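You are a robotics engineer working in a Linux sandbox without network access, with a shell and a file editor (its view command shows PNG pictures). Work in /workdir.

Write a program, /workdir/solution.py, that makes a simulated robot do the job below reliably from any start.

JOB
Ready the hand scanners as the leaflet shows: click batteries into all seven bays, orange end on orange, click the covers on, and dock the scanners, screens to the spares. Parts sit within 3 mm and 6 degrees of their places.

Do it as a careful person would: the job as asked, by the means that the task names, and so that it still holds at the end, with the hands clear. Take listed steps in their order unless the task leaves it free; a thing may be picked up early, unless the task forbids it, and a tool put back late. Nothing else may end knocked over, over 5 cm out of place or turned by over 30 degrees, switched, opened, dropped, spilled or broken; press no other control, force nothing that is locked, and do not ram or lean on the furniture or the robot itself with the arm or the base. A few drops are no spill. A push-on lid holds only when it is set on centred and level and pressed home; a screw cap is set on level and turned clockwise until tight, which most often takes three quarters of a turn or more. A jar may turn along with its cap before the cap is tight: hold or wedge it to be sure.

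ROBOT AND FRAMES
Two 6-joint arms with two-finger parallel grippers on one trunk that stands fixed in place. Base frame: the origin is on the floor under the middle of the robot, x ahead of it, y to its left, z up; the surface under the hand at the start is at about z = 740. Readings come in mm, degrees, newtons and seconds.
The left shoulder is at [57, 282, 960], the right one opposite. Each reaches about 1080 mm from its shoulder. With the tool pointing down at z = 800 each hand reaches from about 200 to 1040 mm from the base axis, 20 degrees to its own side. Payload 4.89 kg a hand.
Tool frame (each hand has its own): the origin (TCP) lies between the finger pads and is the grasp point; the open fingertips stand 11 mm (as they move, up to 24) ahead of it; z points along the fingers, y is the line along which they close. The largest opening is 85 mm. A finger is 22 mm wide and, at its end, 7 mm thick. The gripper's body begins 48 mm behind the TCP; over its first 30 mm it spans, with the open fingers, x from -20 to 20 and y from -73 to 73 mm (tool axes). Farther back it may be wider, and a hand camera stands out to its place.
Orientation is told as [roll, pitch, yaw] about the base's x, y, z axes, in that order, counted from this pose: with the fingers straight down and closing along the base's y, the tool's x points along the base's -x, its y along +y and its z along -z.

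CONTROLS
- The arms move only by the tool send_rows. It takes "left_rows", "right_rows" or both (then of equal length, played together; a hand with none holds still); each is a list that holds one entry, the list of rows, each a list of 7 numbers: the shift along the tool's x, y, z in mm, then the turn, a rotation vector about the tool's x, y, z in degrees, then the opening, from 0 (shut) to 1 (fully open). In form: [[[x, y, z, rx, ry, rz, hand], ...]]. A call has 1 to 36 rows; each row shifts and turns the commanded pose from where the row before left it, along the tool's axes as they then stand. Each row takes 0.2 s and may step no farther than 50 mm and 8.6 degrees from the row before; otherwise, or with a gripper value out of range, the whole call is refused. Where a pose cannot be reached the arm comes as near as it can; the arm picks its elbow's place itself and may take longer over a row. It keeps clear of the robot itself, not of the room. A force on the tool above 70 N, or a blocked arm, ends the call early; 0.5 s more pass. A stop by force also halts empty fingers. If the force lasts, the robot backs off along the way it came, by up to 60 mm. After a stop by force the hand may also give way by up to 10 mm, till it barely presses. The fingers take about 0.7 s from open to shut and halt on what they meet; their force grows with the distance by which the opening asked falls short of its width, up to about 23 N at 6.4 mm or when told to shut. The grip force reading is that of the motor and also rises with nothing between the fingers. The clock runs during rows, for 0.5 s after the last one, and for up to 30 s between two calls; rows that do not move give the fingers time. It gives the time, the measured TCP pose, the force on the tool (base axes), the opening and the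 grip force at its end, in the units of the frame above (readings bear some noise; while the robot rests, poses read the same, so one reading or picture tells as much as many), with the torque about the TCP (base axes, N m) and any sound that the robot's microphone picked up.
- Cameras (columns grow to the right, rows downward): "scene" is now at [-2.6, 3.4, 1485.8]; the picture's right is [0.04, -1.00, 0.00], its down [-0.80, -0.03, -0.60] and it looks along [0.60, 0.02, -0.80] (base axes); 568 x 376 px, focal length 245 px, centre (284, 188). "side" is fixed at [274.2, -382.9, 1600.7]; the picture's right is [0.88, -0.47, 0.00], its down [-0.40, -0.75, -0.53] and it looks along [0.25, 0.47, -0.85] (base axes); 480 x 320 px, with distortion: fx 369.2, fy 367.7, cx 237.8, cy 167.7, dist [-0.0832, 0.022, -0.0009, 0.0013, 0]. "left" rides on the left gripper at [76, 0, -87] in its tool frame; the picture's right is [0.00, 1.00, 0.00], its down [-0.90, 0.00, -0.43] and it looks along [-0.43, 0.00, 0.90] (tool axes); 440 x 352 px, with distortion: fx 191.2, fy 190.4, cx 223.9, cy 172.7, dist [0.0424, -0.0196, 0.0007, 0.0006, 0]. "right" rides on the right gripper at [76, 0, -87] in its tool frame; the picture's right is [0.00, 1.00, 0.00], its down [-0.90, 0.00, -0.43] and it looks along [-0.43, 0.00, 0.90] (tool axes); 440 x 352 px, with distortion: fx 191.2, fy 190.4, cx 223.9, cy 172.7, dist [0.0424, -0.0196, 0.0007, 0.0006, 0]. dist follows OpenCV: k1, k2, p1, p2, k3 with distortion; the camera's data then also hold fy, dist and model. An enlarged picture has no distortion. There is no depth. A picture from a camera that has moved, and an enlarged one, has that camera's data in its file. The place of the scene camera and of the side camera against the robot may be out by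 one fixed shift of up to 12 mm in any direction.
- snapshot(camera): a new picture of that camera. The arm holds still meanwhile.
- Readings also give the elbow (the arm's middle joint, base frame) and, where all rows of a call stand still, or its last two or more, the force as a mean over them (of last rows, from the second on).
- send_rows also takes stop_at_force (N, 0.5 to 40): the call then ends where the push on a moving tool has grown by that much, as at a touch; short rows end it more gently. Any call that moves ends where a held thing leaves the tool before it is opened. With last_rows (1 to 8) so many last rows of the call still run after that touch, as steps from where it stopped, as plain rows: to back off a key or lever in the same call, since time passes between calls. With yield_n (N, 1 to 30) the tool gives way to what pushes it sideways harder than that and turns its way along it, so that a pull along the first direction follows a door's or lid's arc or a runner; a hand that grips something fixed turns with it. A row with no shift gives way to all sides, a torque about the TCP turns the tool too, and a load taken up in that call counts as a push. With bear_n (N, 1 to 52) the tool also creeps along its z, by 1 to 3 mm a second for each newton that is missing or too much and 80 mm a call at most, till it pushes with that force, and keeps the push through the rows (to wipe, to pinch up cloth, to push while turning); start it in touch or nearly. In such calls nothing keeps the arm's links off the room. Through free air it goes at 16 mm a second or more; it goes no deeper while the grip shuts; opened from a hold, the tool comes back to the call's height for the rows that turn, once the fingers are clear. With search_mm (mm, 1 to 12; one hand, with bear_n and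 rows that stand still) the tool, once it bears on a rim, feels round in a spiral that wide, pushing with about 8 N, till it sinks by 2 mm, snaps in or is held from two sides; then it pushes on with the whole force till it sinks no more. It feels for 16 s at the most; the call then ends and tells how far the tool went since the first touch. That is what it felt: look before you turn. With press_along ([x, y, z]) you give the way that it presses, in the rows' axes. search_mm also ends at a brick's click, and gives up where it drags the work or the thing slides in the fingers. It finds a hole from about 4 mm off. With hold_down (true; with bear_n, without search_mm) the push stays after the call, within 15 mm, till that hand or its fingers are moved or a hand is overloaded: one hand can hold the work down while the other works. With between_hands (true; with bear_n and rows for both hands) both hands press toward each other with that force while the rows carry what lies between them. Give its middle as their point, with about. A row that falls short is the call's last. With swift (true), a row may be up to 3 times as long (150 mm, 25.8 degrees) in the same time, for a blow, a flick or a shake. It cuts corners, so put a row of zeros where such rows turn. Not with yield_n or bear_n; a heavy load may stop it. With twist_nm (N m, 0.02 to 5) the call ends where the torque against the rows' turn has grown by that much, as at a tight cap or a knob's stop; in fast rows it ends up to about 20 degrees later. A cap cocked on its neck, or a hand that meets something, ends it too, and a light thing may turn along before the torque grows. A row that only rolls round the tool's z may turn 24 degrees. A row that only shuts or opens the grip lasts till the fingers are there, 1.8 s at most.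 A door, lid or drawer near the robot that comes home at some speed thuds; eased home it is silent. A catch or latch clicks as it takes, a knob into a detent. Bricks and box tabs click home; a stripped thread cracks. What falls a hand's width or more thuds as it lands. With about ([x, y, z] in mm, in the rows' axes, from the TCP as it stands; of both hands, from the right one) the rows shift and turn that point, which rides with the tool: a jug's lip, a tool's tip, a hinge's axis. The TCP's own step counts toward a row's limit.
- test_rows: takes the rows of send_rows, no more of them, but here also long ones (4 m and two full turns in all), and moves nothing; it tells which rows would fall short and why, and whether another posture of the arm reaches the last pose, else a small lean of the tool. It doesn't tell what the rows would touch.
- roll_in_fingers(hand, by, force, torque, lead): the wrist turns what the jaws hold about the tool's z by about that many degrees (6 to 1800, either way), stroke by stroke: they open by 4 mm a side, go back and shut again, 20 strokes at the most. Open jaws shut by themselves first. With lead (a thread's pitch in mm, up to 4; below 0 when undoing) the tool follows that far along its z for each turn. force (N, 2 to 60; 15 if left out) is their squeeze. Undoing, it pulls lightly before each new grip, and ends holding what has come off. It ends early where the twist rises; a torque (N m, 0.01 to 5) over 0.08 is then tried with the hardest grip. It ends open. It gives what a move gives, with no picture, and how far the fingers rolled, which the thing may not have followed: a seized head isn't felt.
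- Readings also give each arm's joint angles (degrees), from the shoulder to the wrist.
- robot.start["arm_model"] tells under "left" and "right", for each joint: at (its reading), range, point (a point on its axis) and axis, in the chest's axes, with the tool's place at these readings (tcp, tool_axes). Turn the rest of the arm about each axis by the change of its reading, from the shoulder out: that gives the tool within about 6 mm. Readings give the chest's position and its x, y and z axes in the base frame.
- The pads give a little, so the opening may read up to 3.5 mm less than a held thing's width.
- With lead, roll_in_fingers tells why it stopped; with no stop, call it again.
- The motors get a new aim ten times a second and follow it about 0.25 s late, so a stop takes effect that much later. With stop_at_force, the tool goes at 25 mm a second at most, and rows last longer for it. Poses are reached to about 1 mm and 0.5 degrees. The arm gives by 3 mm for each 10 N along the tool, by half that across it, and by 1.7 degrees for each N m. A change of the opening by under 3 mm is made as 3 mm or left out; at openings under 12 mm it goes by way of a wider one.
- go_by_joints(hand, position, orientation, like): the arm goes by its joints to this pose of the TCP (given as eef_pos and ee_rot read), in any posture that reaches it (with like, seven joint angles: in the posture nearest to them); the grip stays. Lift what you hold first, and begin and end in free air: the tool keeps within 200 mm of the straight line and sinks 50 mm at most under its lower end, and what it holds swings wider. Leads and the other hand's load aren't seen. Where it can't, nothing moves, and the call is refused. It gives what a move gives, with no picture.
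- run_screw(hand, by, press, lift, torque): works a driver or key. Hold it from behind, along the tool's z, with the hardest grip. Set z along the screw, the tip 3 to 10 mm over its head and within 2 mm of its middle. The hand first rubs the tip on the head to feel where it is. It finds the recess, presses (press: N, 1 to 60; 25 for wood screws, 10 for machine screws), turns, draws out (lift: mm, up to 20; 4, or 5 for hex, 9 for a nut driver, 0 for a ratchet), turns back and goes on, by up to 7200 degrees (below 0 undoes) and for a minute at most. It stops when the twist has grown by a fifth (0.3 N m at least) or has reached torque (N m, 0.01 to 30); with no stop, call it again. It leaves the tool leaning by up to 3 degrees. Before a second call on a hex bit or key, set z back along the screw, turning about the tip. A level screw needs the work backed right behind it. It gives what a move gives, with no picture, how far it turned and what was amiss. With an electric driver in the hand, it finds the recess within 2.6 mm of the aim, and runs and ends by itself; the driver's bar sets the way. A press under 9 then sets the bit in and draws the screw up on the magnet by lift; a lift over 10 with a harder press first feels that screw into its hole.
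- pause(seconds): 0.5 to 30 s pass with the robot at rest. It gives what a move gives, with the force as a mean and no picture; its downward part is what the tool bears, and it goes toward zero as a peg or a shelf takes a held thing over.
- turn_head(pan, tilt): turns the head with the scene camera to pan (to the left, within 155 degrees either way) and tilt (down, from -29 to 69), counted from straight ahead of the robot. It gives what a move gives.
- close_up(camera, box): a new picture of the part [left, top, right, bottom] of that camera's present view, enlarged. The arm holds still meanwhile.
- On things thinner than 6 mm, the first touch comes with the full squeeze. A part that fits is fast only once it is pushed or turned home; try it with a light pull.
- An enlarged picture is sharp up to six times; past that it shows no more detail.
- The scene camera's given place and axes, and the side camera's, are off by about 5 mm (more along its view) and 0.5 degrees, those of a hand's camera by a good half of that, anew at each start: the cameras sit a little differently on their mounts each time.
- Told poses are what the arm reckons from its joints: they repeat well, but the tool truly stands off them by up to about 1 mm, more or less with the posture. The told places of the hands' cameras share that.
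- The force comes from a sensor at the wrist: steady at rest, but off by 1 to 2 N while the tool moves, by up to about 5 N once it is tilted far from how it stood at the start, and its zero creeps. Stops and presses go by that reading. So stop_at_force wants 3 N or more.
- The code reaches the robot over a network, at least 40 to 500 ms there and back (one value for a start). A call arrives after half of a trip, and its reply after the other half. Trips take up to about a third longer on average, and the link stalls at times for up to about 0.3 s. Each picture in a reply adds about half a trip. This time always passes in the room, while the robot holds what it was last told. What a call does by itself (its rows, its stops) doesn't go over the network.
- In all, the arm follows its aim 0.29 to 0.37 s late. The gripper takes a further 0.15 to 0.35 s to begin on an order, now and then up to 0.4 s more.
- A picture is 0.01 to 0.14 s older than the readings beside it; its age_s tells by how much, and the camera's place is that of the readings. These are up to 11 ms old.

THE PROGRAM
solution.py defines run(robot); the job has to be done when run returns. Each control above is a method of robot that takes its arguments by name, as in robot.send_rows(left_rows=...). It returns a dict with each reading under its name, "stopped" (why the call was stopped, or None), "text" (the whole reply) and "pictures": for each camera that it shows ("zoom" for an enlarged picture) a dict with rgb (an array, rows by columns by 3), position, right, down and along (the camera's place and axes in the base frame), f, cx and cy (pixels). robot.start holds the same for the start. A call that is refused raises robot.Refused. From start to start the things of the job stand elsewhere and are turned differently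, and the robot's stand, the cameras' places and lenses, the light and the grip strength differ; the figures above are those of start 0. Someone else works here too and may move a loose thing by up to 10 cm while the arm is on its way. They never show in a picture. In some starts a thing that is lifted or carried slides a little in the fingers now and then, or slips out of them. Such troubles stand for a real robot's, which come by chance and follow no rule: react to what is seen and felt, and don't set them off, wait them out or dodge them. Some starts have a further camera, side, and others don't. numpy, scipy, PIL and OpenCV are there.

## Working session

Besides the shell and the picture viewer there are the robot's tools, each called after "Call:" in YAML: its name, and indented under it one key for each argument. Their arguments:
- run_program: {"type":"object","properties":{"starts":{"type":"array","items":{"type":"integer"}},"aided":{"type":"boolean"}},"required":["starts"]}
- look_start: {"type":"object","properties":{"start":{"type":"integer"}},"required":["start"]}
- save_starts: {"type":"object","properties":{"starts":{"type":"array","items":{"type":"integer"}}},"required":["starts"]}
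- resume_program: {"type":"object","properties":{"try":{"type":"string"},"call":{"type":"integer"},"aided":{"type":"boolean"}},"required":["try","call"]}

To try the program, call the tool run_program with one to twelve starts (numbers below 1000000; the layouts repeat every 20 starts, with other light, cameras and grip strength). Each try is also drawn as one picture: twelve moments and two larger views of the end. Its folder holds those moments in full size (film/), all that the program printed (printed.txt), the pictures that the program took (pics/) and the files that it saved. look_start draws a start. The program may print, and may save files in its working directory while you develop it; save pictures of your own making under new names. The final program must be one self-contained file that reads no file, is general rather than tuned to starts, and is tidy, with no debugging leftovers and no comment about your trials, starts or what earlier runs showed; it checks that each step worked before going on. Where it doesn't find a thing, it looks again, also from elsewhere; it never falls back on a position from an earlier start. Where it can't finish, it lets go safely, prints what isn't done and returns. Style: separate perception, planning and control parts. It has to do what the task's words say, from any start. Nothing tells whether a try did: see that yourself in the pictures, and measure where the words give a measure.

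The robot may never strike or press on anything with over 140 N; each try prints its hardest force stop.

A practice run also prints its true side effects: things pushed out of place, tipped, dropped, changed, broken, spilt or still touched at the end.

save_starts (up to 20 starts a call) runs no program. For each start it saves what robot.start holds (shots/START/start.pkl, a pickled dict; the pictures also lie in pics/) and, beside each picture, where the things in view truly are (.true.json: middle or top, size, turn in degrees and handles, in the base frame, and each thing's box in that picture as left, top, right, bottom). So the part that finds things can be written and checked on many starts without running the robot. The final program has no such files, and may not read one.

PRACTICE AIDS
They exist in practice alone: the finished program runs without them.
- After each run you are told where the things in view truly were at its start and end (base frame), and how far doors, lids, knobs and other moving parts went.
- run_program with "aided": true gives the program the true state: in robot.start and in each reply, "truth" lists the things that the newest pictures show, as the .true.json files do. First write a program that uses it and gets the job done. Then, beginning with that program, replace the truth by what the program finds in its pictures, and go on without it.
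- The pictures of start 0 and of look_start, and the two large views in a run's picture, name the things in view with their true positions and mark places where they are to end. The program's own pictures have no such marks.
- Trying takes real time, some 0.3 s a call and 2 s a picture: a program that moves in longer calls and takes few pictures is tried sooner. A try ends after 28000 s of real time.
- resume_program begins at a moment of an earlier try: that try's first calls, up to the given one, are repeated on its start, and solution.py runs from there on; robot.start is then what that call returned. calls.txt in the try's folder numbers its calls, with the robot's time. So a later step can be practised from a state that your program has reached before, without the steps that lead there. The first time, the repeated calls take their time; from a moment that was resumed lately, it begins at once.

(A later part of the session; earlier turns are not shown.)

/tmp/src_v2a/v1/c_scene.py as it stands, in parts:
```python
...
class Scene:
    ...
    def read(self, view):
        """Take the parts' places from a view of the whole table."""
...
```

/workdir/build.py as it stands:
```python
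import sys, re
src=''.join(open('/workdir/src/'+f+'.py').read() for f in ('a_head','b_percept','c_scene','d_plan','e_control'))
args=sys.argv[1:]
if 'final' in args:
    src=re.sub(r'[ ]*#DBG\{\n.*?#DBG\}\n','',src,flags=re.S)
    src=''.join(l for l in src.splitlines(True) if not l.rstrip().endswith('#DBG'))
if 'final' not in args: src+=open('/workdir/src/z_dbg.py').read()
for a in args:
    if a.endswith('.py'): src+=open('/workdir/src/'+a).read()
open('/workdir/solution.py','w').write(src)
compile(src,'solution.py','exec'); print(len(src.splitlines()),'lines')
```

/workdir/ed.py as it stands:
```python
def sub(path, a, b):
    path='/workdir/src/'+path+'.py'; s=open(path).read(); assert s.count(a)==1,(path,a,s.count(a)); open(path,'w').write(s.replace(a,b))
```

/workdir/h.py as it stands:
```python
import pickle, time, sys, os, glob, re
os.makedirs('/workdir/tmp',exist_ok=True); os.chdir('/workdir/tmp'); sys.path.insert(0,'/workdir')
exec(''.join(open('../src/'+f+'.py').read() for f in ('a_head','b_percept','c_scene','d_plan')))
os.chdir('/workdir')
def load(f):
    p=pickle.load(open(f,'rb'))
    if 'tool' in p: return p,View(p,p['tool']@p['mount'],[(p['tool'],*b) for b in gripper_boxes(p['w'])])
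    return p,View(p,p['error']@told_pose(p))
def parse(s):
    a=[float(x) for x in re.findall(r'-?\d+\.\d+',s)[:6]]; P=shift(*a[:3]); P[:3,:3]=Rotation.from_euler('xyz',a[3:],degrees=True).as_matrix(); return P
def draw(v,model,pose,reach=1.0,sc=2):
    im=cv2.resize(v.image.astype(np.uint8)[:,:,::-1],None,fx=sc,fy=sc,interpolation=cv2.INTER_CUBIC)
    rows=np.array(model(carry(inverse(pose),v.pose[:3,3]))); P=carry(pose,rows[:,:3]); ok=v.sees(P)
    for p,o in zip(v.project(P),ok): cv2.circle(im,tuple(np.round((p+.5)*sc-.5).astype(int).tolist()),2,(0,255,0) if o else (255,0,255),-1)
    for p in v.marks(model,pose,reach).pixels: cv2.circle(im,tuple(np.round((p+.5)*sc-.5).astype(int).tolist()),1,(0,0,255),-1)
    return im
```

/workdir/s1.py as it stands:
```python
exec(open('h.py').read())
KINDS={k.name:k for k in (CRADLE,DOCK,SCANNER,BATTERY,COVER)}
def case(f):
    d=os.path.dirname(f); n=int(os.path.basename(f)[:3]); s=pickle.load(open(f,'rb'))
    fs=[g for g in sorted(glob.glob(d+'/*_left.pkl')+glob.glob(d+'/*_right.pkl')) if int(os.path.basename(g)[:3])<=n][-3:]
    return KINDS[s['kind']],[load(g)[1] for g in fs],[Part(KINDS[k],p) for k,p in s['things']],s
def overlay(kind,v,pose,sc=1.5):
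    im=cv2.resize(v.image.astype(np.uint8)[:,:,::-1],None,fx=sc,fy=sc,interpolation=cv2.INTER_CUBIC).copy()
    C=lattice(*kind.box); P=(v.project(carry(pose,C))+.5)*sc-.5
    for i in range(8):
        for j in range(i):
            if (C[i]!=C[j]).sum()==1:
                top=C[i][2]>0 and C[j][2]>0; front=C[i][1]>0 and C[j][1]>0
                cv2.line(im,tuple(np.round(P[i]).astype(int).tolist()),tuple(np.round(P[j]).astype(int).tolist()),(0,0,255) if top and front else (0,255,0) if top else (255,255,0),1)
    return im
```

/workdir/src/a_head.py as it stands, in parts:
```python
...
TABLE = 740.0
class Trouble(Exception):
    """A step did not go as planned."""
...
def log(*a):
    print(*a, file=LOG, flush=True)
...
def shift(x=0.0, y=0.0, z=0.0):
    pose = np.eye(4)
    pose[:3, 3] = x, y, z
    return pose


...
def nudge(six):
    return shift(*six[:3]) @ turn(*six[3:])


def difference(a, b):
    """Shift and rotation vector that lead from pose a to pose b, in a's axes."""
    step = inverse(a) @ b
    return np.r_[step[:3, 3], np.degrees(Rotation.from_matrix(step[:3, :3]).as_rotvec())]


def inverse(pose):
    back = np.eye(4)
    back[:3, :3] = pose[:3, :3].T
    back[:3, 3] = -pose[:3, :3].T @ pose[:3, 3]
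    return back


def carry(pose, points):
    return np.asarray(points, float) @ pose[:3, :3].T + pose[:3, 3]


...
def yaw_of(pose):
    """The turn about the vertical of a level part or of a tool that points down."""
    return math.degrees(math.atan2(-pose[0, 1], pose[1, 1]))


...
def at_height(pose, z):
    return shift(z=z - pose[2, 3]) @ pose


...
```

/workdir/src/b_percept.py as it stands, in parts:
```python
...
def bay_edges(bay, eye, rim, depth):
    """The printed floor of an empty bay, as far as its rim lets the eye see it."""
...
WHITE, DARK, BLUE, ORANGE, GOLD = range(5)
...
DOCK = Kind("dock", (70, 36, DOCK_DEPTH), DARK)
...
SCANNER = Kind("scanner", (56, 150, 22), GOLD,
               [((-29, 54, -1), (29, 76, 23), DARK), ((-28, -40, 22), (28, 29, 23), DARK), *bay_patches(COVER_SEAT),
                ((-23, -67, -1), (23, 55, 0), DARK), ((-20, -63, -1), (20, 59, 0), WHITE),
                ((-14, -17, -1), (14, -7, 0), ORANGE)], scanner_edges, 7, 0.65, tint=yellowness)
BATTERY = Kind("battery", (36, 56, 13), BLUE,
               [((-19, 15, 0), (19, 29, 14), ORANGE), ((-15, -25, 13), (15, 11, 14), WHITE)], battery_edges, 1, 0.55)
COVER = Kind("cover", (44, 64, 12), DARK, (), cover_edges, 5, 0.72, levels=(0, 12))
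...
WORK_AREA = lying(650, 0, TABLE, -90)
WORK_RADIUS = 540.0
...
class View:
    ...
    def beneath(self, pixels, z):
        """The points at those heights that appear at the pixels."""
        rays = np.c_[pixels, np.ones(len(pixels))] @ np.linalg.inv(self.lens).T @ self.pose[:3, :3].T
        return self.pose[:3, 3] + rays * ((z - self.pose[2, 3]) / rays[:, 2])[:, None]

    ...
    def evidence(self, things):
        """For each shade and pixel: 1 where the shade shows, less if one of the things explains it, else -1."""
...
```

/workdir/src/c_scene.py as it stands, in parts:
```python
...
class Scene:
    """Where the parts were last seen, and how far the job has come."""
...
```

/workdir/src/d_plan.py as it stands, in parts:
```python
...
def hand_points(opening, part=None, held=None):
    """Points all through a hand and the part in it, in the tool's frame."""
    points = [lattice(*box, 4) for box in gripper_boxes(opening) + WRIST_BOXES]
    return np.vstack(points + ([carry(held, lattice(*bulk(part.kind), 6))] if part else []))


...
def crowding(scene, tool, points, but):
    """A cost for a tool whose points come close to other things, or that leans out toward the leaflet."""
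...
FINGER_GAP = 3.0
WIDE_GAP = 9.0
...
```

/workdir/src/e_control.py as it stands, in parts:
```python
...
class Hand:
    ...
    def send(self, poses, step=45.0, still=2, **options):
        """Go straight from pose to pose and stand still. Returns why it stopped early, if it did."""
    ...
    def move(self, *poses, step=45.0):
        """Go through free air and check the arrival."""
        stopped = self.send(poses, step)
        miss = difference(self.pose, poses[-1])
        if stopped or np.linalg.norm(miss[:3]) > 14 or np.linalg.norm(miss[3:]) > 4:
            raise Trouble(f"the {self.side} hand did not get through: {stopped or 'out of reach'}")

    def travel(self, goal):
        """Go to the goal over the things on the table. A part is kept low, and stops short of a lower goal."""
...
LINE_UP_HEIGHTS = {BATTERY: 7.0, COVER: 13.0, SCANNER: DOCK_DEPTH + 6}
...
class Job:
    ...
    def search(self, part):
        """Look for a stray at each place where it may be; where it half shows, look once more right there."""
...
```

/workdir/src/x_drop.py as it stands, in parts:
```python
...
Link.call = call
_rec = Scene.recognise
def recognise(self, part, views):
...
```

View /workdir/tmp.png

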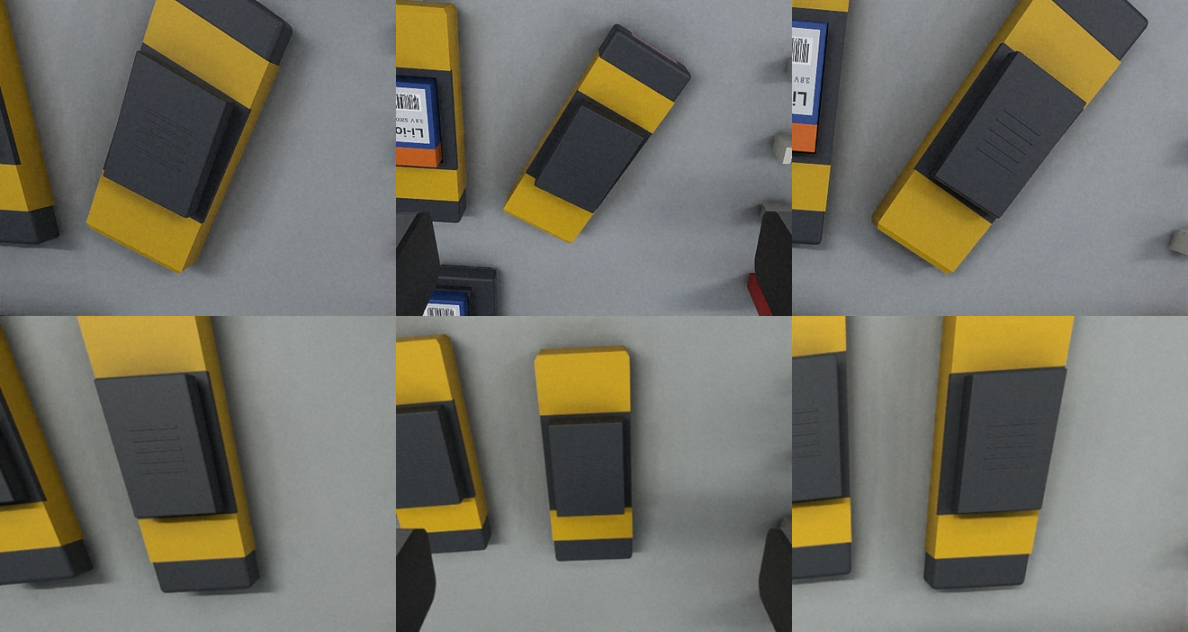

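```bash
cd /workdir && cp src/b_percept.py tmp/b_old.py && python3 - <<'EOF'
from ed import sub
sub('b_percept','''def likeliest(kind, views, things):
''','''def relief(things):
    """A function that gives the height of the table, or of the things on it, under points."""
    def cells(points):
        index = (points[..., :2] - WORK_AREA[:2, 3] + WORK_RADIUS) / 4
        return tuple(np.moveaxis(np.clip(index, 0, len(heights) - 1).astype(int), -1, 0))

    heights = np.full((int(WORK_RADIUS / 2),) * 2, TABLE)
    for thing in things:
        points = carry(thing.pose, thing.kind.middle + thing.kind.skin)
        np.maximum.at(heights, cells(points), points[:, 2] - BAY_DEPTH * (thing.kind is SCANNER))
    heights = cv2.erode(heights, np.ones((3, 3)))
    return lambda points: heights[cells(points)]


def likeliest(kind, views, things):
''')
sub('b_percept','''    evidence = [view.evidence(things) for view in views]
''','''    evidence = [view.evidence(things) for view in views]
    ground = relief(thing for thing in things if thing.kind is not DOCK and (kind, thing.kind) != (COVER, BATTERY))
''')
sub('b_percept','''        total, most = -8 * np.maximum(TABLE - 1 - tolerance - points[..., 2].min(1), 0), 0
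''','''        total, most = -8 * np.maximum((ground(points) - points[..., 2]).max(1) - 1 - tolerance, 0), 0
''')
sub('b_percept','''            facing = np.maximum(sight @ normals.T, 0) / np.linalg.norm(sight, axis=1, keepdims=True)
''','''            facing = np.maximum(sight @ normals.T, 0) * 300 ** 2 / np.linalg.norm(sight, axis=1, keepdims=True) ** 3
''')
sub('b_percept','''SCANNER_BAY = shift(0, -5.0, 18.5)
''','''BAY_DEPTH = 3.5
SCANNER_BAY = shift(0, -5.0, 22.0 - BAY_DEPTH)
''')
sub('b_percept','bay_edges(SCANNER_BAY, eye, 1.1, 3.5)','bay_edges(SCANNER_BAY, eye, 1.1, BAY_DEPTH)')
EOF
cat > t11.py <<'EOF'
exec(open('s1.py').read())
def truth_err(kind,s,m):
    best=None
    for t in s['truth'] or []:
        if kind.name in t['name'].split()[-1]:
            e=m-np.array(t['centre'])
            if best is None or np.linalg.norm(e)<np.linalg.norm(best[0]): best=(e,t['tilt'])
    return best
for f in sys.argv[1:]:
    kind,views,things,s=case(f); t=time.time(); BRED.clear()
    share,pose=likeliest(kind,views,things); m=carry(pose,kind.middle); e=truth_err(kind,s,m)
    tilt=math.degrees(math.acos(pose[2,2]))
    print(f[5:-11],kind.name,np.round(m,1),'tilt %.0f yaw %.0f sh %.2f'%(tilt,yaw_of(pose),share),'%.0fs'%(time.time()-t),'' if e is None or np.linalg.norm(e[0])>40 else 'err %s tilt %d'%(np.round(e[0],1),e[1]),flush=True)
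EOF
(python3 t11.py $(ls runs/019_start40/*search.pkl | head -4) $(ls runs/019_start42/*search.pkl | head -4) runs/017_start28/*search.pkl > tmp/a.txt & python3 t11.py runs/017_start3[12]/*search.pkl > tmp/b.txt; wait; cat tmp/a.txt tmp/b.txt)
```

```text
019_start40/166 cover [459.5 320.3 767.5] tilt 171 yaw -118 sh 0.74 10s 
019_start40/187 cover [457.  317.  766.9] tilt 6 yaw 57 sh 0.76 10s 
019_start40/207 cover [453.5 311.6 766.9] tilt 7 yaw -123 sh 0.75 10s 
019_start40/227 cover [454.6 312.7 767.2] tilt 2 yaw -122 sh 0.75 9s 
019_start42/176 cover [506.2 307.4 765.8] tilt 3 yaw -87 sh 0.75 10s 
019_start42/196 cover [506.4 303.8 766.1] tilt 7 yaw -88 sh 0.78 10s 
019_start42/216 cover [506.4 304.3 766.8] tilt 172 yaw 92 sh 0.75 10s 
019_start42/236 cover [506.3 307.5 765.9] tilt 3 yaw -86 sh 0.76 10s 
017_start28/106 battery [610.2  86.9 769.1] tilt 18 yaw -106 sh 0.65 10s err [ 0.2 -1.1  0.1] tilt 16
017_start28/179 cover [668.2 289.1 745.2] tilt 1 yaw 164 sh 0.94 9s err [ 0.2  1.1 -0.8] tilt 0
017_start28/233 cover [428.   17.4 746. ] tilt 178 yaw -171 sh 0.97 9s err [ 0.   0.4 -0. ] tilt 0
017_start28/297 scanner [450.5 128.1 750.8] tilt 1 yaw -95 sh 0.55 10s err [ 1.5  0.1 -0.2] tilt 0
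017_start28/321 scanner [460.3 150.1 750.6] tilt 0 yaw -45 sh 0.71 10s err [ 1.3  1.1 -0.4] tilt 0
017_start28/345 scanner [458.5 148.6 750.7] tilt 1 yaw -44 sh 0.73 5s err [ 1.5  1.6 -0.3] tilt 0
017_start31/079 battery [ 526.  -169.9  746.3] tilt 1 yaw 24 sh 0.68 10s err [-0.   1.1  0.3] tilt 0
017_start31/145 battery [ 560.3 -214.7  745.7] tilt 0 yaw -43 sh 0.68 10s err [ 1.3  0.3 -0.3] tilt 0
017_start31/218 cover [716.4 206.4 747.8] tilt 177 yaw -145 sh -0.11 9s err [-10.6  -1.6   1.8] tilt 0
017_start31/224 cover [727.7 207.7 745.3] tilt 180 yaw 130 sh 0.95 9s err [ 0.7 -0.3 -0.7] tilt 0
017_start31/326 scanner [509.7 161.2 750.4] tilt 0 yaw -86 sh 0.67 9s err [ 1.7  0.2 -0.6] tilt 0
017_start32/052 battery [641.  -45.7 763.7] tilt 2 yaw -90 sh 0.65 10s err [ 1.   0.3 -0.3] tilt 0
017_start32/185 cover [545.4 230.4 764.6] tilt 176 yaw 98 sh 0.69 10s err [ 2.4  1.4 -3.4] tilt 0
017_start32/234 cover [ 340.  -130.4  841.4] tilt 97 yaw 8 sh -0.32 10s 
017_start32/271 cover [540.2 145.7 745.5] tilt 179 yaw -78 sh 0.93 10s err [ 2.2  0.7 -0.5] tilt 180
017_start32/294 cover [577.7  27.5 746.8] tilt 176 yaw -0 sh 0.85 9s err [ 1.7 -0.5  0.8] tilt 180
017_start32/359 scanner [572.7  48.2 766.2] tilt 40 yaw 179 sh 0.64 9s err [ 0.7 -0.8 -1.8] tilt 44
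017_start32/382 scanner [554. -21. 764.] tilt 178 yaw -153 sh 0.69 10s err [ 1. -1. -1.] tilt 177
017_start32/429 scanner [487.7  80.  750.2] tilt 0 yaw -71 sh 0.54 10s err [ 1.7  1.  -0.8] tilt 0
```

```bash
cd /workdir && python3 - <<'EOF'
from ed import sub
sub('b_percept','''        total, most = -8 * np.maximum((ground(points) - points[..., 2]).max(1) - 1 - tolerance, 0), 0
''','''        sunk = np.maximum((ground(points) - points[..., 2]).max(1) - 1 - tolerance, 0)
        tilt = np.degrees(np.arccos(np.abs(turns.as_matrix()[:, 2]).max(1).clip(0.98, 1)))
        total, most = -8 * sunk - tilt, 0
''')
sub('b_percept','''    Random poses are bred toward a good match, at first with much tolerance. Returns the best
    one's match, as a share of the most that it could be, and its pose.
''','''    Random poses are bred toward a good match, at first with much tolerance; in doubt a part lies
    level, and never inside another. Returns the best match, as a share of the most that it could
    be, and its pose.
''')
sub('d_plan','''def puttings(arms, seat):
''','''def approach_opening(scene, part, grip):
    """The opening with which the fingers come down: wider, if there is room, for a part whose pose is less sure."""
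    openings = [grip.width + 2 * gap for gap in ((WIDE_GAP - 1, 5.0) if part.searched else ()) + (FINGER_GAP,)]
    return min(openings, key=lambda opening: crowding(scene, part.pose @ grip.tool, hand_points(opening), part) - opening)


def puttings(arms, seat):
''')
sub('e_control','''        hand.opening = grip.width + 2 * FINGER_GAP
        hand.travel(over_part''','''        hand.opening = approach_opening(self.scene, part, grip)
        hand.travel(over_part''')
EOF
(python3 t11.py $(ls runs/019_start40/*search.pkl | head -4) $(ls runs/019_start42/*search.pkl | head -2)  > tmp/a.txt & python3 t11.py runs/017_start28/106*search.pkl runs/017_start32/{185,294,359,382}_search.pkl runs/018_start35/*search.pkl > tmp/b.txt; wait; cat tmp/a.txt tmp/b.txt)
python3 - <<'EOF'
s=open('/workdir/src/x_drop.py').read()
tail=s[s.index('_rec = Scene.recognise'):]
open('/workdir/src/x_late.py','w').write('''
# ---- practice only: let go of parts just over their seats, to try the recovery
LATE = dict(battery=[3, 0.3], cover=[4, 0.6], scanner=[3, 0.55])
_rng = np.random.default_rng()
_push = Job.push_home
def push_home(self, hand, seat):
    kind = hand.part.kind; d = LATE[kind.name]
    if d[0] and _rng.random() < d[1]:
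        d[0] -= 1
        above = shift(z=LINE_UP_HEIGHTS[kind]) @ seat @ inverse(hand.held)
        way = difference(hand.pose, at_height(above, hand.pose[2, 3])); f = _rng.choice([1, 1, 0.95, 0.9, 0.8, 0.6, 0.3])
        goal = hand.pose @ nudge(way * f)
        if f == 1 and _rng.random() < 0.6: hand.move(goal, above, step=20)
        else: hand.move(shift(*_rng.normal(0, 5 * (1 - f) * (4 if kind is SCANNER else 1), 2)) @ goal, step=20)
        log('DROP', kind.name, f, np.round(difference(seat, hand.pose @ hand.held), 1).tolist())
        hand.part = None; hand.opening = hand.width + 9; hand.send([], still=3)
        raise Trouble('drop')
    return _push(self, hand, seat)
Job.push_home = push_home
'''+tail)
EOF
python3 build.py x_late.py; cat rep.py
```

```text
019_start40/166 cover [459.  320.  767.1] tilt 1 yaw -121 sh 0.74 10s 
019_start40/187 cover [456.8 316.4 767.2] tilt 178 yaw -122 sh 0.75 9s 
019_start40/207 cover [454.2 312.1 767. ] tilt 180 yaw 58 sh 0.73 9s 
019_start40/227 cover [454.7 312.7 767.4] tilt 180 yaw 57 sh 0.73 9s 
019_start42/176 cover [506.2 307.4 766.6] tilt 180 yaw 93 sh 0.75 10s 
019_start42/196 cover [506.3 303.3 764.6] tilt 179 yaw -87 sh 0.77 10s 
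017_start28/106 battery [610.1  86.9 769.4] tilt 18 yaw -107 sh 0.62 10s err [ 0.1 -1.1  0.4] tilt 16
017_start32/185 cover [545.  230.  765.1] tilt 178 yaw -81 sh 0.72 10s err [ 2.   1.  -2.9] tilt 0
017_start32/294 cover [577.6  28.6 745.2] tilt 180 yaw 179 sh 0.85 9s err [ 1.6  0.6 -0.8] tilt 180
017_start32/359 scanner [572.4  49.4 768.4] tilt 42 yaw 180 sh 0.62 10s err [0.4 0.4 0.4] tilt 44
017_start32/382 scanner [553.5 -20.5 764.8] tilt 178 yaw -154 sh 0.70 10s err [ 0.5 -0.5 -0.2] tilt 177
018_start35/047 battery [ 773.  -237.7  746. ] tilt 0 yaw -74 sh 0.68 10s 
018_start35/069 battery [ 775.2 -227.4  746.1] tilt 0 yaw -60 sh 0.66 4s 
018_start35/182 battery [541.1 -84.2 754.3] tilt 15 yaw 4 sh 0.64 4s 
018_start35/203 cover [537.4 -39.4 745.3] tilt 0 yaw -116 sh 0.95 4s 
018_start35/326 scanner [680.1 136.5 769.1] tilt 114 yaw -6 sh 0.71 4s 
1650 lines
import sys,re
for d in sys.argv[1:]:
    print('==',d[5:])
    for l in open(d+'/log.txt'):
        l=l.rstrip()
        if l.startswith('TROUBLE drop'): continue
        if re.match(r'DROP|TROUBLE',l): print(l[:150])
        elif l.startswith('   recognised'): print('  ',re.sub(r'\] \[.*\]',']',l[14:]))
        elif l.startswith('   truth'): print('      err',re.search(r'\[.*?\]',l)[0],re.search(r"'yaw.*'tilt': \d+",l)[0].replace("'",''))
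```

Call:
run_program:
  starts: [40,42,27,29]
  aided: true

```text
start 40: the program ran to its end; ended at 1048 s after 510 calls; force stops 0; side effects: none; picture: runs/020_start40/film.png
truly, at the start (base frame, mm): charging cradle middle [639.0, 105.0, 762.0], turned -94.0 degrees; hand scanner middle [455.0, 322.0, 751.0], turned 59.0 degrees; hand scanner middle [439.0, 205.0, 751.0], turned -94.0 degrees; hand scanner middle [447.0, 124.0, 751.0], turned -88.0 degrees; scanner battery middle [647.0, -236.0, 746.0], turned -64.0 degrees; scanner battery middle [379.0, -88.0, 746.0], turned 169.0 degrees; scanner battery middle [561.0, -159.0, 746.0], turned 38.0 degrees; scanner battery middle [688.0, -144.0, 746.0], turned 84.0 degrees; scanner battery middle [485.0, 21.0, 746.0], turned 102.0 degrees; scanner battery middle [469.0, -96.0, 746.0], turned 47.0 degrees; scanner battery middle [425.0, -210.0, 746.0], turned -178.0 degrees; battery cover middle [586.0, 400.0, 746.0], turned -87.0 degrees; battery cover middle [795.0, 296.0, 746.0], turned -41.0 degrees; battery cover middle [396.0, 8.0, 746.0], turned 144.0 degrees; track thumb nut middle [659.0, 460.0, 756.0], turned -90.0 degrees; red end stop middle [585.0, 480.0, 771.0], turned 0.0 degrees
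truly, at the end (base frame, mm): charging cradle middle [639.0, 105.0, 762.0], turned -94.0 degrees; hand scanner middle [693.0, 191.0, 831.0], turned 86.0 degrees; hand scanner middle [686.0, 101.0, 831.0], turned 86.0 degrees; hand scanner middle [679.0, 12.0, 831.0], turned 86.0 degrees; scanner battery middle [599.0, 76.0, 763.0], turned -95.0 degrees; scanner battery middle [604.0, 140.0, 763.0], turned -94.0 degrees; scanner battery middle [693.0, 11.0, 827.0], turned 86.0 degrees; scanner battery middle [609.0, 204.0, 763.0], turned -94.0 degrees; scanner battery middle [707.0, 190.0, 827.0], turned 86.0 degrees; scanner battery middle [699.0, 100.0, 827.0], turned 86.0 degrees; scanner battery middle [594.0, 12.0, 763.0], turned -94.0 degrees; battery cover middle [710.0, 190.0, 827.0], turned 86.0 degrees; battery cover middle [696.0, 11.0, 827.0], turned 86.0 degrees; battery cover middle [703.0, 99.0, 827.0], turned -94.0 degrees; short divider middle [509.0, -605.0, 775.0], turned -90.0 degrees; bearing block middle [405.0, 570.0, 751.0], turned -93.0 degrees
Trouble: the battery slipped out of the right hand.
Trouble: drop.
Trouble: drop.
Trouble: drop.
Trouble: drop.
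Trouble: drop.
Trouble: drop.
Trouble: drop.
Trouble: drop.

start 42: the program ran to its end; ended at 1689 s after 767 calls; force stops 0; side effects: none; picture: runs/020_start42/film.png
truly, at the start (base frame, mm): charging cradle middle [695.0, -1.0, 762.0], turned -84.0 degrees; hand scanner middle [511.0, 307.0, 751.0], turned -87.0 degrees; hand scanner middle [505.0, 199.0, 751.0], turned -85.0 degrees; hand scanner middle [498.0, 120.0, 751.0], turned -89.0 degrees; scanner battery middle [799.0, -219.0, 746.0], turned 35.0 degrees; scanner battery middle [540.0, 22.0, 746.0], turned -32.0 degrees; scanner battery middle [622.0, -258.0, 746.0], turned -9.0 degrees; scanner battery middle [549.0, -229.0, 746.0], turned 156.0 degrees; scanner battery middle [437.0, -70.0, 746.0], turned -71.0 degrees; scanner battery middle [450.0, -139.0, 746.0], turned -86.0 degrees; scanner battery middle [527.0, -146.0, 746.0], turned -92.0 degrees; battery cover middle [648.0, 272.0, 746.0], turned 107.0 degrees; battery cover middle [558.0, 402.0, 746.0], turned -76.0 degrees; battery cover middle [445.0, 29.0, 746.0], turned -115.0 degrees; red end stop middle [635.0, 480.0, 771.0], turned 0.0 degrees; bearing block middle [567.0, 460.0, 751.0], turned -90.0 degrees
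truly, at the end (base frame, mm): charging cradle middle [695.0, -1.0, 762.0], turned -84.0 degrees; hand scanner middle [511.0, 307.0, 751.0], turned -87.0 degrees; hand scanner middle [505.0, 200.0, 751.0], turned -85.0 degrees; hand scanner middle [498.0, 121.0, 751.0], turned -89.0 degrees; scanner battery middle [507.0, 307.0, 765.0], turned -87.0 degrees; scanner battery middle [501.0, 199.0, 765.0], turned -85.0 degrees; scanner battery middle [669.0, -101.0, 763.0], turned -84.0 degrees; scanner battery middle [661.0, -37.0, 763.0], turned -84.0 degrees; scanner battery middle [494.0, 121.0, 765.0], turned -88.0 degrees; scanner battery middle [647.0, 90.0, 763.0], turned -84.0 degrees; scanner battery middle [654.0, 26.0, 763.0], turned -83.0 degrees; battery cover middle [501.0, 199.0, 768.0], turned 95.0 degrees; battery cover middle [500.0, 307.0, 773.0], turned -88.0 degrees; battery cover middle [494.0, 121.0, 768.0], turned -89.0 degrees; bearing block middle [455.0, 570.0, 751.0], turned -93.0 degrees; short divider middle [559.0, -605.0, 775.0], turned -90.0 degrees
Trouble: drop.
Trouble: the battery slipped out of the right hand.
Trouble: the battery slipped out of the left hand.
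Trouble: the battery slipped out of the right hand.
Trouble: drop.
Trouble: drop.
Trouble: drop.
Trouble: drop.
Trouble: a cover is not to be found.
Trouble: a cover is not to be found.
Trouble: a cover is not to be found.
Trouble: a cover is not to be found.
Trouble: a cover is not to be found.
Trouble: a cover is not to be found.
Trouble: a cover is not to be found.
Trouble: a cover is not to be found.
Not done: 0 batteries to click in, 1 covers to click on, 3 scanners to dock.

start 27: the program ran to its end; ended at 1398 s after 638 calls; force stops 0; side effects: none; picture: runs/020_start27/film.png
truly, at the start (base frame, mm): charging cradle middle [741.0, 10.0, 762.0], turned -85.0 degrees; hand scanner middle [527.0, 245.0, 751.0], turned -82.0 degrees; hand scanner middle [545.0, 161.0, 751.0], turned -92.0 degrees; hand scanner middle [547.0, 76.0, 751.0], turned -91.0 degrees; scanner battery middle [581.0, -312.0, 746.0], turned -173.0 degrees; scanner battery middle [582.0, -89.0, 746.0], turned -83.0 degrees; scanner battery middle [633.0, -214.0, 746.0], turned -12.0 degrees; scanner battery middle [794.0, -261.0, 746.0], turned -26.0 degrees; scanner battery middle [498.0, -231.0, 746.0], turned -130.0 degrees; scanner battery middle [484.0, -316.0, 746.0], turned 41.0 degrees; scanner battery middle [663.0, -315.0, 746.0], turned 98.0 degrees; battery cover middle [823.0, 219.0, 746.0], turned -86.0 degrees; battery cover middle [668.0, 342.0, 746.0], turned -1.0 degrees; battery cover middle [579.0, -7.0, 746.0], turned -107.0 degrees; red end stop middle [685.0, 430.0, 771.0], turned 0.0 degrees; bearing block middle [617.0, 410.0, 751.0], turned -90.0 degrees
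truly, at the end (base frame, mm): charging cradle middle [796.0, -69.0, 762.0], turned -79.0 degrees; hand scanner middle [529.0, 246.0, 751.0], turned -82.0 degrees; hand scanner middle [546.0, 161.0, 751.0], turned -91.0 degrees; hand scanner middle [548.0, 76.0, 751.0], turned -92.0 degrees; scanner battery middle [544.0, 76.0, 765.0], turned -92.0 degrees; scanner battery middle [542.0, 161.0, 765.0], turned -91.0 degrees; scanner battery middle [765.0, -107.0, 763.0], turned -79.0 degrees; scanner battery middle [776.0, -170.0, 763.0], turned -79.0 degrees; scanner battery middle [741.0, 19.0, 763.0], turned -80.0 degrees; scanner battery middle [753.0, -44.0, 763.0], turned -79.0 degrees; scanner battery middle [525.0, 245.0, 765.0], turned -82.0 degrees; battery cover middle [542.0, 161.0, 768.0], turned -91.0 degrees; battery cover middle [525.0, 245.0, 768.0], turned 98.0 degrees; battery cover middle [594.0, 120.0, 761.0], turned 88.0 degrees; guide rail middle [497.0, 720.0, 751.0], turned -90.0 degrees; bearing block middle [505.0, 520.0, 751.0], turned -93.0 degrees
Trouble: the cradle is not where it was seen.
Trouble: drop.
Trouble: drop.
Trouble: drop.
Trouble: the battery slipped out of the left hand.
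Trouble: the battery does not go home.
Trouble: drop.
Trouble: the right hand missed the cover.
Trouble: drop.
Trouble: a cover is not to be found.
Trouble: a cover is not to be found.
Trouble: a cover is not to be found.
Trouble: the left hand missed the cover.
Trouble: something is in the way of the fingers at the cover.
Not done: 0 batteries to click in, 1 covers to click on, 3 scanners to dock.

start 29: the program ran to its end; ended at 1207 s after 557 calls; force stops 0; side effects: none; picture: runs/020_start29/film.png
truly, at the start (base frame, mm): charging cradle middle [687.0, -57.0, 762.0], turned -89.0 degrees; hand scanner middle [503.0, 251.0, 751.0], turned 57.0 degrees; hand scanner middle [485.0, 110.0, 751.0], turned -98.0 degrees; hand scanner middle [489.0, 20.0, 751.0], turned -96.0 degrees; scanner battery middle [549.0, -108.0, 746.0], turned -77.0 degrees; scanner battery middle [558.0, -185.0, 746.0], turned -85.0 degrees; scanner battery middle [741.0, -287.0, 746.0], turned 37.0 degrees; scanner battery middle [638.0, -278.0, 746.0], turned 129.0 degrees; scanner battery middle [457.0, -168.0, 746.0], turned -85.0 degrees; scanner battery middle [461.0, -253.0, 746.0], turned -84.0 degrees; scanner battery middle [551.0, -312.0, 746.0], turned -116.0 degrees; battery cover middle [629.0, 146.0, 746.0], turned -167.0 degrees; battery cover middle [705.0, 259.0, 746.0], turned 33.0 degrees; battery cover middle [454.0, -86.0, 746.0], turned 31.0 degrees; bearing block middle [511.0, 360.0, 751.0], turned -92.0 degrees; bearing block middle [567.0, 360.0, 751.0], turned -90.0 degrees
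truly, at the end (base frame, mm): charging cradle middle [687.0, -57.0, 762.0], turned -89.0 degrees; hand scanner middle [732.0, 34.0, 831.0], turned 91.0 degrees; hand scanner middle [735.0, -57.0, 831.0], turned 91.0 degrees; hand scanner middle [736.0, -147.0, 831.0], turned 91.0 degrees; scanner battery middle [748.0, -57.0, 827.0], turned 91.0 degrees; scanner battery middle [649.0, -26.0, 763.0], turned -89.0 degrees; scanner battery middle [746.0, 34.0, 827.0], turned 91.0 degrees; scanner battery middle [650.0, -90.0, 763.0], turned -89.0 degrees; scanner battery middle [749.0, -147.0, 827.0], turned 91.0 degrees; scanner battery middle [648.0, 38.0, 763.0], turned -89.0 degrees; scanner battery middle [651.0, -154.0, 763.0], turned -89.0 degrees; battery cover middle [752.0, -57.0, 827.0], turned 91.0 degrees; battery cover middle [749.0, 34.0, 827.0], turned 91.0 degrees; battery cover middle [753.0, -147.0, 827.0], turned -89.0 degrees; guide rail middle [447.0, 670.0, 751.0], turned -90.0 degrees; guide rail middle [513.0, 670.0, 751.0], turned -90.0 degrees
Trouble: drop.
Trouble: the right hand missed the battery.
Trouble: the battery slipped out of the right hand.
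Trouble: drop.
Trouble: drop.
Trouble: drop.
Trouble: drop.
Trouble: the scanner slipped out of the left hand.
Trouble: drop.
Trouble: the scanner sits askew in the fingers.
Trouble: drop.
Trouble: drop.
```

```bash
cd /workdir && python3 rep.py runs/020_start27 | awk '!s[$0]++' | grep -v -E ' -0\.[0-9]+ False' | head -70; python3 rep.py runs/020_start42 | grep -v -E ' -0\.[0-9]+ False' | sed -n '1,200p' | grep -A24 'DROP cover' | tail -32; python3 rep.py runs/020_start29 | grep -B4 -A3 -E 'TROUBLE the (scanner sits|right hand missed)'
```

```text
== 020_start27
TROUBLE the cradle is not where it was seen
   cradle [794.7 -64.3 741.4 | -0.0 0.0 -79.1] 0.83 False
      err [ 1.3 -3.7 12.6] yaw: -79.0, tilt: 0
DROP battery 0.6 [3.4, 23.2, 37.0, -0.1, 0.4, -0.2]
   battery [800.1 -169.1 759.9 | -0.1 0.0 -77.8] 0.86 False
      err [-1.1  0.1 -0.4] yaw: -78.0, tilt: 0
DROP battery 0.9 [-0.1, 5.2, 37.3, 0.1, 0.2, 0.3]
   battery [768.6 -98.6 759.6 | -0.4 -0.2 -77.8] 0.63 False
      err [-0.7 -0.4 -0.1] yaw: -78.0, tilt: 0
DROP battery 0.6 [-1.8, 15.9, 37.3, -0.1, 0.1, 0.2]
   battery [778.9 -104.8 758.7 | 2.9 1.9 -80.9] 0.76 False
      err [-0.6  0.  -0.1] yaw: -81.0, tilt: 5
TROUBLE the battery slipped out of the left hand
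   battery [788.2 42.9 772.7 | 28.7 5.7 -85.0] 0.74 False
      err [-2.1 -0.1  0.7] yaw: -86.0, tilt: 30
TROUBLE the battery does not go home
   battery [583.5 -90.1 739.1 | -0.3 -0.0 -91.3] 0.74 False
      err [-1.6  0.1  0.4] yaw: -91.0, tilt: 0
DROP cover 0.8 [-1.5, -13.7, 25.3, 0.4, 0.1, 0.2]
   cover [555.4 97.3 782.2 | -2.7 3.2 -142.1] 0.65 False
      err [  6.7 -13.9 -13.2] yaw: -88.0, tilt: 11
TROUBLE the right hand missed the cover
   cover [565.6 86.9 768.7 | 1.5 0.3 92.2] 0.79 False
      err [-0.7 -0.9  0.3] yaw: -88.0, tilt: 11
DROP cover 0.3 [8.5, -40.5, 32.4, 0.9, -0.3, -0.2]
   cover [558.9 135.5 784.5 | -176.9 -3.0 45.9] 0.41 False
      err [-16.9  25.1 -10.5] yaw: -92.0, tilt: 0
      err [ 22.1 -12.9 -16.5] yaw: 91.0, tilt: 122
   cover [557.9 126.9 774.2 | 26.7 -29.5 64.3] 0.41 False
      err [ 21.8  -0.4 -16.8] yaw: 91.0, tilt: 122
   cover [339.8 -150.9 821.9 | -38.8 13.9 -28.8] 0.34 False
   cover [548.9 124.7 773.5 | -0.7 -0.2 -100.8] 0.37 False
      err [ -7.   36.3 -11.5] yaw: -92.0, tilt: 0
      err [ 32.   -1.7 -17.5] yaw: 91.0, tilt: 122
   cover [558.6 127.0 773.3 | 20.3 -32.1 71.0] 0.39 False
      err [ 21.4  -0.5 -16.1] yaw: 91.0, tilt: 122
   cover [766.4 541.3 765.1 | 129.9 -85.2 -135.2] 0.01 False
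   cover [725.5 601.6 803.4 | -159.6 67.9 -44.3] 0.01 False
TROUBLE a cover is not to be found
   cover [557.1 132.4 783.6 | -166.7 -6.5 40.1] 0.41 False
      err [-14.7  27.1  -9.8] yaw: -92.0, tilt: 0
      err [ 24.3 -10.9 -15.8] yaw: 91.0, tilt: 122
   cover [557.7 127.4 770.3 | -18.3 18.6 -117.3] 0.35 False
      err [ 22.5  -2.  -13.7] yaw: 91.0, tilt: 122
   cover [549.9 128.1 767.3 | -7.6 28.7 -105.3] 0.45 False
      err [-7.9 35.9 -4.5] yaw: -92.0, tilt: 0
      err [ 31.1  -2.1 -10.5] yaw: 91.0, tilt: 122
   cover [560.3 127.7 772.6 | -34.7 38.6 -123.0] 0.46 False
      err [ 19.5  -0.3 -14.5] yaw: 91.0, tilt: 122
   cover [764.4 541.7 763.8 | -133.4 86.6 45.9] 0.0 False
   cover [724.8 601.6 754.7 | 0.1 45.5 -88.7] 0.39 False
   cover [556.5 134.0 784.7 | 176.6 1.6 -137.2] 0.42 False
      err [-14.4  26.7 -10.7] yaw: -92.0, tilt: 0
      err [ 24.6 -11.3 -16.7] yaw: 91.0, tilt: 122
   cover [565.7 128.7 766.7 | 12.0 -23.8 69.4] 0.34 False
      err [ 15.  -3. -10.] yaw: 91.0, tilt: 122
   cover [369.9 84.7 774.3 | -96.1 -1.9 92.1] 0.01 False
   cover [339.4 -140.0 841.0 | -24.4 -19.0 -2.7] 0.18 False
   cover [547.9 127.7 768.9 | 5.4 -27.5 74.0] 0.49 False
      err [-5.7 36.1 -6.2] yaw: -92.0, tilt: 0
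      err [ 33.3  -1.9 -12.2] yaw: 91.0, tilt: 122
   cover [556.9 127.0 773.1 | -26.4 30.9 -117.1] 0.4 False
      err [ 22.9  -0.3 -15.7] yaw: 91.0, tilt: 122
   cover [724.6 607.7 790.8 | 9.4 -43.0 98.0] 0.03 False
   cover [564.0 123.8 768.6 | -20.0 47.6 -100.5] 0.55 False
      err [ 15.8   3.7 -10.4] yaw: 91.0, tilt: 122
TROUBLE the left hand missed the cover
   cover [593.6 116.4 764.7 | 176.0 53.1 -95.5] 0.68 False
      err [ 0.3 -0.2 -0.1] yaw: 88.0, tilt: 128
DROP cover 1.0 [-0.3, 0.0, 13.0, 0.2, -0.3, 0.0]
   cover [505.7 307.1 761.2 | 0.1 0.1 -86.3] 0.76 False
      err [ 1.3 -0.1  1.8] yaw: -86.0, tilt: 0
DROP cover 0.9 [0.4, -5.8, 28.2, -0.0, 0.2, -0.0]
   cover [504.5 311.0 769.5 | 179.9 0.1 -81.0] 0.46 False
      err [-4.5 -4.   9.5] yaw: -88.0, tilt: 8
   cover [496.6 183.6 781.8 | -15.6 8.7 -78.8] 0.09 False
   cover [495.3 183.5 779.0 | -1.2 -0.0 -90.1] 0.1 False
      err [  5.6  15.5 -17. ] yaw: 95.0, tilt: 0
   cover [500.6 309.2 757.8 | 0.2 -0.0 -94.7] 0.44 False
      err [-0.6 -2.2  9.2] yaw: -88.0, tilt: 8
   cover [499.7 165.0 773.6 | 0.5 -0.7 160.7] 0.09 False
   cover [486.3 172.3 792.2 | -29.2 2.1 -88.6] 0.16 False
   cover [498.0 175.4 775.1 | -3.0 1.5 -18.6] 0.01 False
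   cover [717.2 589.8 767.9 | -148.2 -87.1 139.2] 0.03 False
TROUBLE a cover is not to be found
   cover [504.4 310.6 770.3 | 179.7 1.2 98.1] 0.47 False
      err [-4.4 -3.5  8.7] yaw: -88.0, tilt: 8
   cover [498.0 173.4 773.9 | 0.4 -0.4 -24.4] 0.13 False
      err [  3.   25.6 -11.9] yaw: 95.0, tilt: 0
   cover [829.8 114.8 822.2 | -0.2 -0.1 162.2] 0.07 False
TROUBLE a cover is not to be found
   cover [501.9 312.3 757.7 | 0.2 0.2 93.0] 0.46 False
      err [-1.9 -5.3  9.3] yaw: -88.0, tilt: 8
   cover [499.3 167.2 775.9 | -0.4 1.3 -28.8] 0.09 False
   cover [833.3 118.0 819.7 | 0.6 0.8 161.9] 0.11 False
TROUBLE a cover is not to be found
   cover [505.0 312.0 769.8 | 179.9 -0.1 -87.4] 0.49 False
== 020_start29
DROP battery 0.6 [0.2, 18.8, 36.9, 0.1, 0.4, 0.1]
   battery [666.8 -151.5 759.3 | -0.2 -0.9 -93.0] 0.85 False
      err [-0.8 -0.6  0.2] yaw: -93.0, tilt: 0
TROUBLE the right hand missed the battery
   battery [537.3 -56.7 739.6 | -1.2 -0.4 -76.8] 0.63 False
      err [-0.4 -0.4 -0.1] yaw: -77.0, tilt: 0
TROUBLE the battery slipped out of the right hand
--
      err [-1.4  0.1  0.9] yaw: -110.0, tilt: 0
DROP scanner 1.0 [-0.7, 41.2, 0.3, -0.2, 0.0, -0.3]
   scanner [721.2 33.7 830.4 | 89.5 0.3 92.1] 0.45 False
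      err [ 0.8 -0.1  0.5] yaw: 91.0, tilt: 90
TROUBLE the scanner sits askew in the fingers
   scanner [636.7 137.4 739.2 | 0.1 -0.0 129.0] 0.72 False
      err [1.3 0.6 0.8] yaw: 129.0, tilt: 0
DROP scanner 0.8 [-1.3, 46.6, 3.9, 0.2, -0.2, -0.2]
```

```bash
cd /workdir && cat > t12.py <<'EOF'
exec(open('s1.py').read())
# list the cover searches whose true loose cover is near the searched place
for d in sys.argv[1:]:
    for f in sorted(glob.glob(d+'/*search.pkl')):
        s=pickle.load(open(f,'rb'))
        if s['kind']!='cover' or not s['truth']: continue
        kind,views,things,s=case(f)
        c=views[1].beneath(np.array([[220,176.]]),760)[0]
        for t in s['truth']:
            if 'cover' in t['name'] and np.linalg.norm(np.array(t['centre'])-c)<45 and not any(th.kind is COVER and np.linalg.norm(th.middle-t['centre'])<8 for th in things):
                print(f[5:-11],t['centre'],t['yaw'],t['tilt'])
EOF
python3 t12.py runs/020_start*| awk '{k=$2$3$4} c[k]++<2'
```

```text
020_start27/362 [562.0, 83.0, 775.0] -88.0 11
020_start27/383 [565.0, 86.0, 775.0] -88.0 11
020_start27/414 [581.0, 123.0, 762.0] 91.0 122
020_start27/420 [581.0, 123.0, 762.0] 91.0 122
020_start27/632 [594.0, 121.0, 761.0] 88.0 128
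020_start29/222 [485.0, 20.0, 769.0] 84.0 0
020_start29/248 [485.0, 20.0, 769.0] 84.0 0
020_start29/307 [525.0, 247.0, 775.0] 69.0 12
020_start29/332 [568.0, 248.0, 760.0] 45.0 45
020_start40/299 [396.0, 260.0, 758.0] -3.0 157
020_start40/335 [467.0, 332.0, 772.0] 56.0 15
020_start40/360 [470.0, 314.0, 773.0] 58.0 8
020_start42/312 [507.0, 307.0, 769.0] -86.0 0
020_start42/339 [500.0, 307.0, 773.0] -88.0 8
020_start42/396 [500.0, 307.0, 773.0] -88.0 8
```

```bash
cd /workdir && cat > t13.py <<'EOF'
exec(open('s1.py').read())
rows=[]
for n in sys.argv[1:]:
    kind,views,things,s=case('runs/'+n+'_search.pkl'); row=[]
    for v in views:
        im=np.clip(255*(v.image[...,::-1]/255)**0.6,0,255).astype(np.uint8)[40:-40,70:-70]; row.append(im)
    for v in views[:2]:
        e=v.evidence(things)[DARK][40:-40,70:-70]; row.append(np.uint8(np.dstack([(e+1)*127]*3)))
    rows.append(np.hstack([r[:270,:300] for r in row]))
cv2.imwrite('tmp.png',np.vstack(rows))
EOF
python3 t13.py 020_start27/362 020_start27/414 020_start42/339
```

```text
(no output)
```

View /workdir/tmp.png

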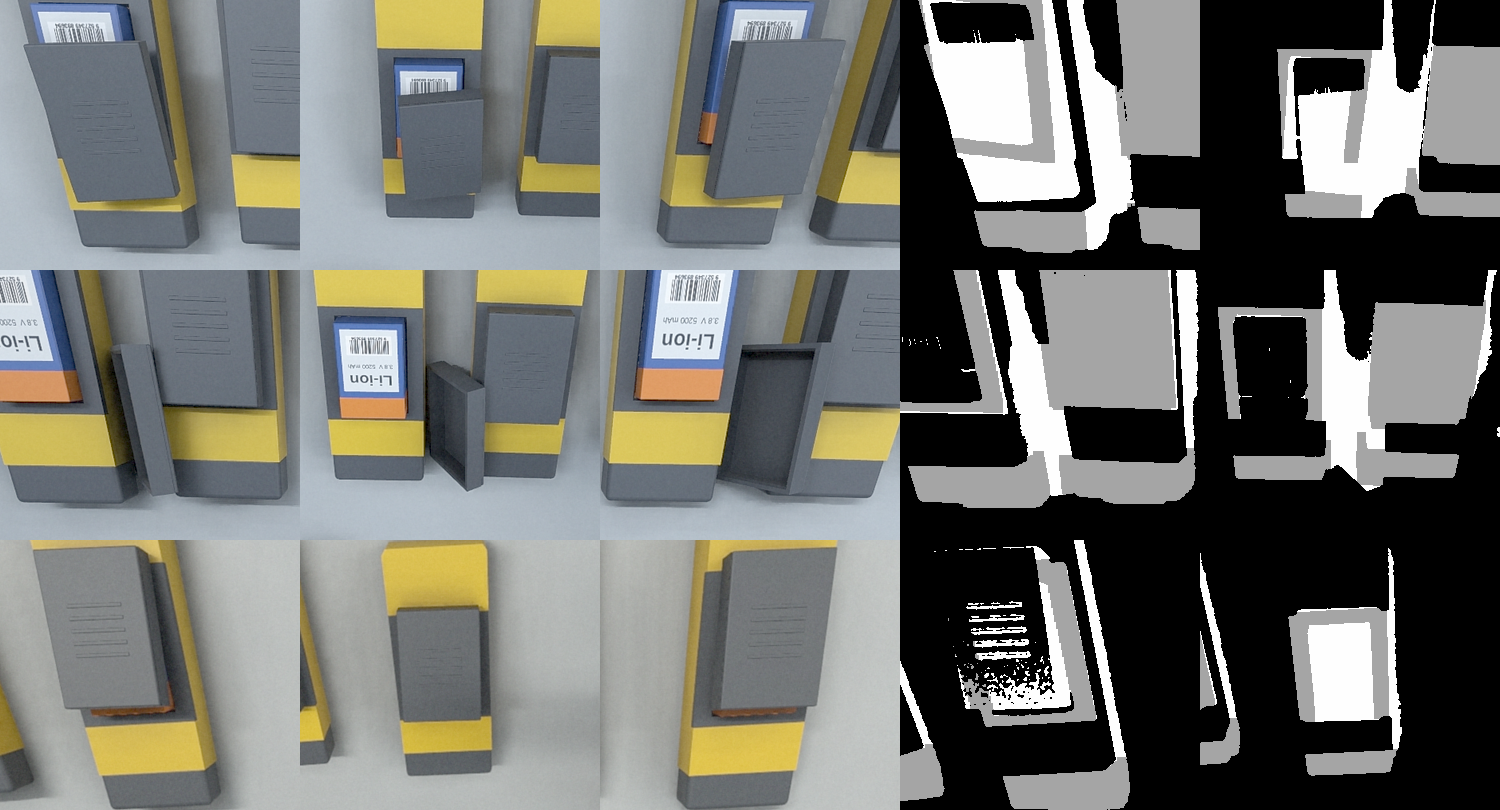

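```bash
cd /workdir && cat > t14.py <<'EOF'
exec(open('s1.py').read())
def crisp(v):
    logs=np.log(v.image+25)
    out=[]
    def grads(s):
        b=cv2.GaussianBlur(logs,(0,0),s); return cv2.Sobel(b,cv2.CV_32F,1,0)/8, cv2.Sobel(b,cv2.CV_32F,0,1)/8
    (fx,fy),(cx,cy)=grads(0.8),grads(3)
    for a in np.arange(8)*np.pi/8:
        k=np.zeros((11,11),np.float32)
        for t in np.linspace(-5,5,41): k[int(round(5+t*np.cos(a))),int(round(5-t*np.sin(a)))]+=1/41
        d=cv2.filter2D((fx-cx)*np.float32(np.cos(a))+(fy-cy)*np.float32(np.sin(a)),-1,k)
        f=cv2.filter2D(fx*np.float32(np.cos(a))+fy*np.float32(np.sin(a)),-1,k)
        e=np.maximum(d*np.sign(f),0)
        out.append(np.maximum(e.mean(2),0.5*e.max(2)))
    return np.array(out)
rows=[]
for n in sys.argv[1:]:
    kind,views,things,s=case('runs/'+n+'_search.pkl'); row=[]
    for v in views:
        e=crisp(v).max(0)[40:-40,70:-70]; row.append(np.uint8(np.dstack([np.clip(e/0.02,0,1)*255]*3)))
    for v in views[:2]:
        image = cv2.GaussianBlur(v.image, (0, 0), 0.8) + 6
        faintest = image.min(2); grey = np.median(image[faintest >= np.median(faintest)], 0)
        g=(image[...,1]/grey[1])[40:-40,70:-70]; row.append(cv2.applyColorMap(np.uint8(np.clip(g,0,1)*255),cv2.COLORMAP_JET))
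    rows.append(np.hstack([r[:270,:300] for r in row]))
cv2.imwrite('tmp.png',np.vstack(rows))
EOF
python3 t14.py 020_start27/362 020_start27/414 020_start42/339
```

```text
(no output)
```

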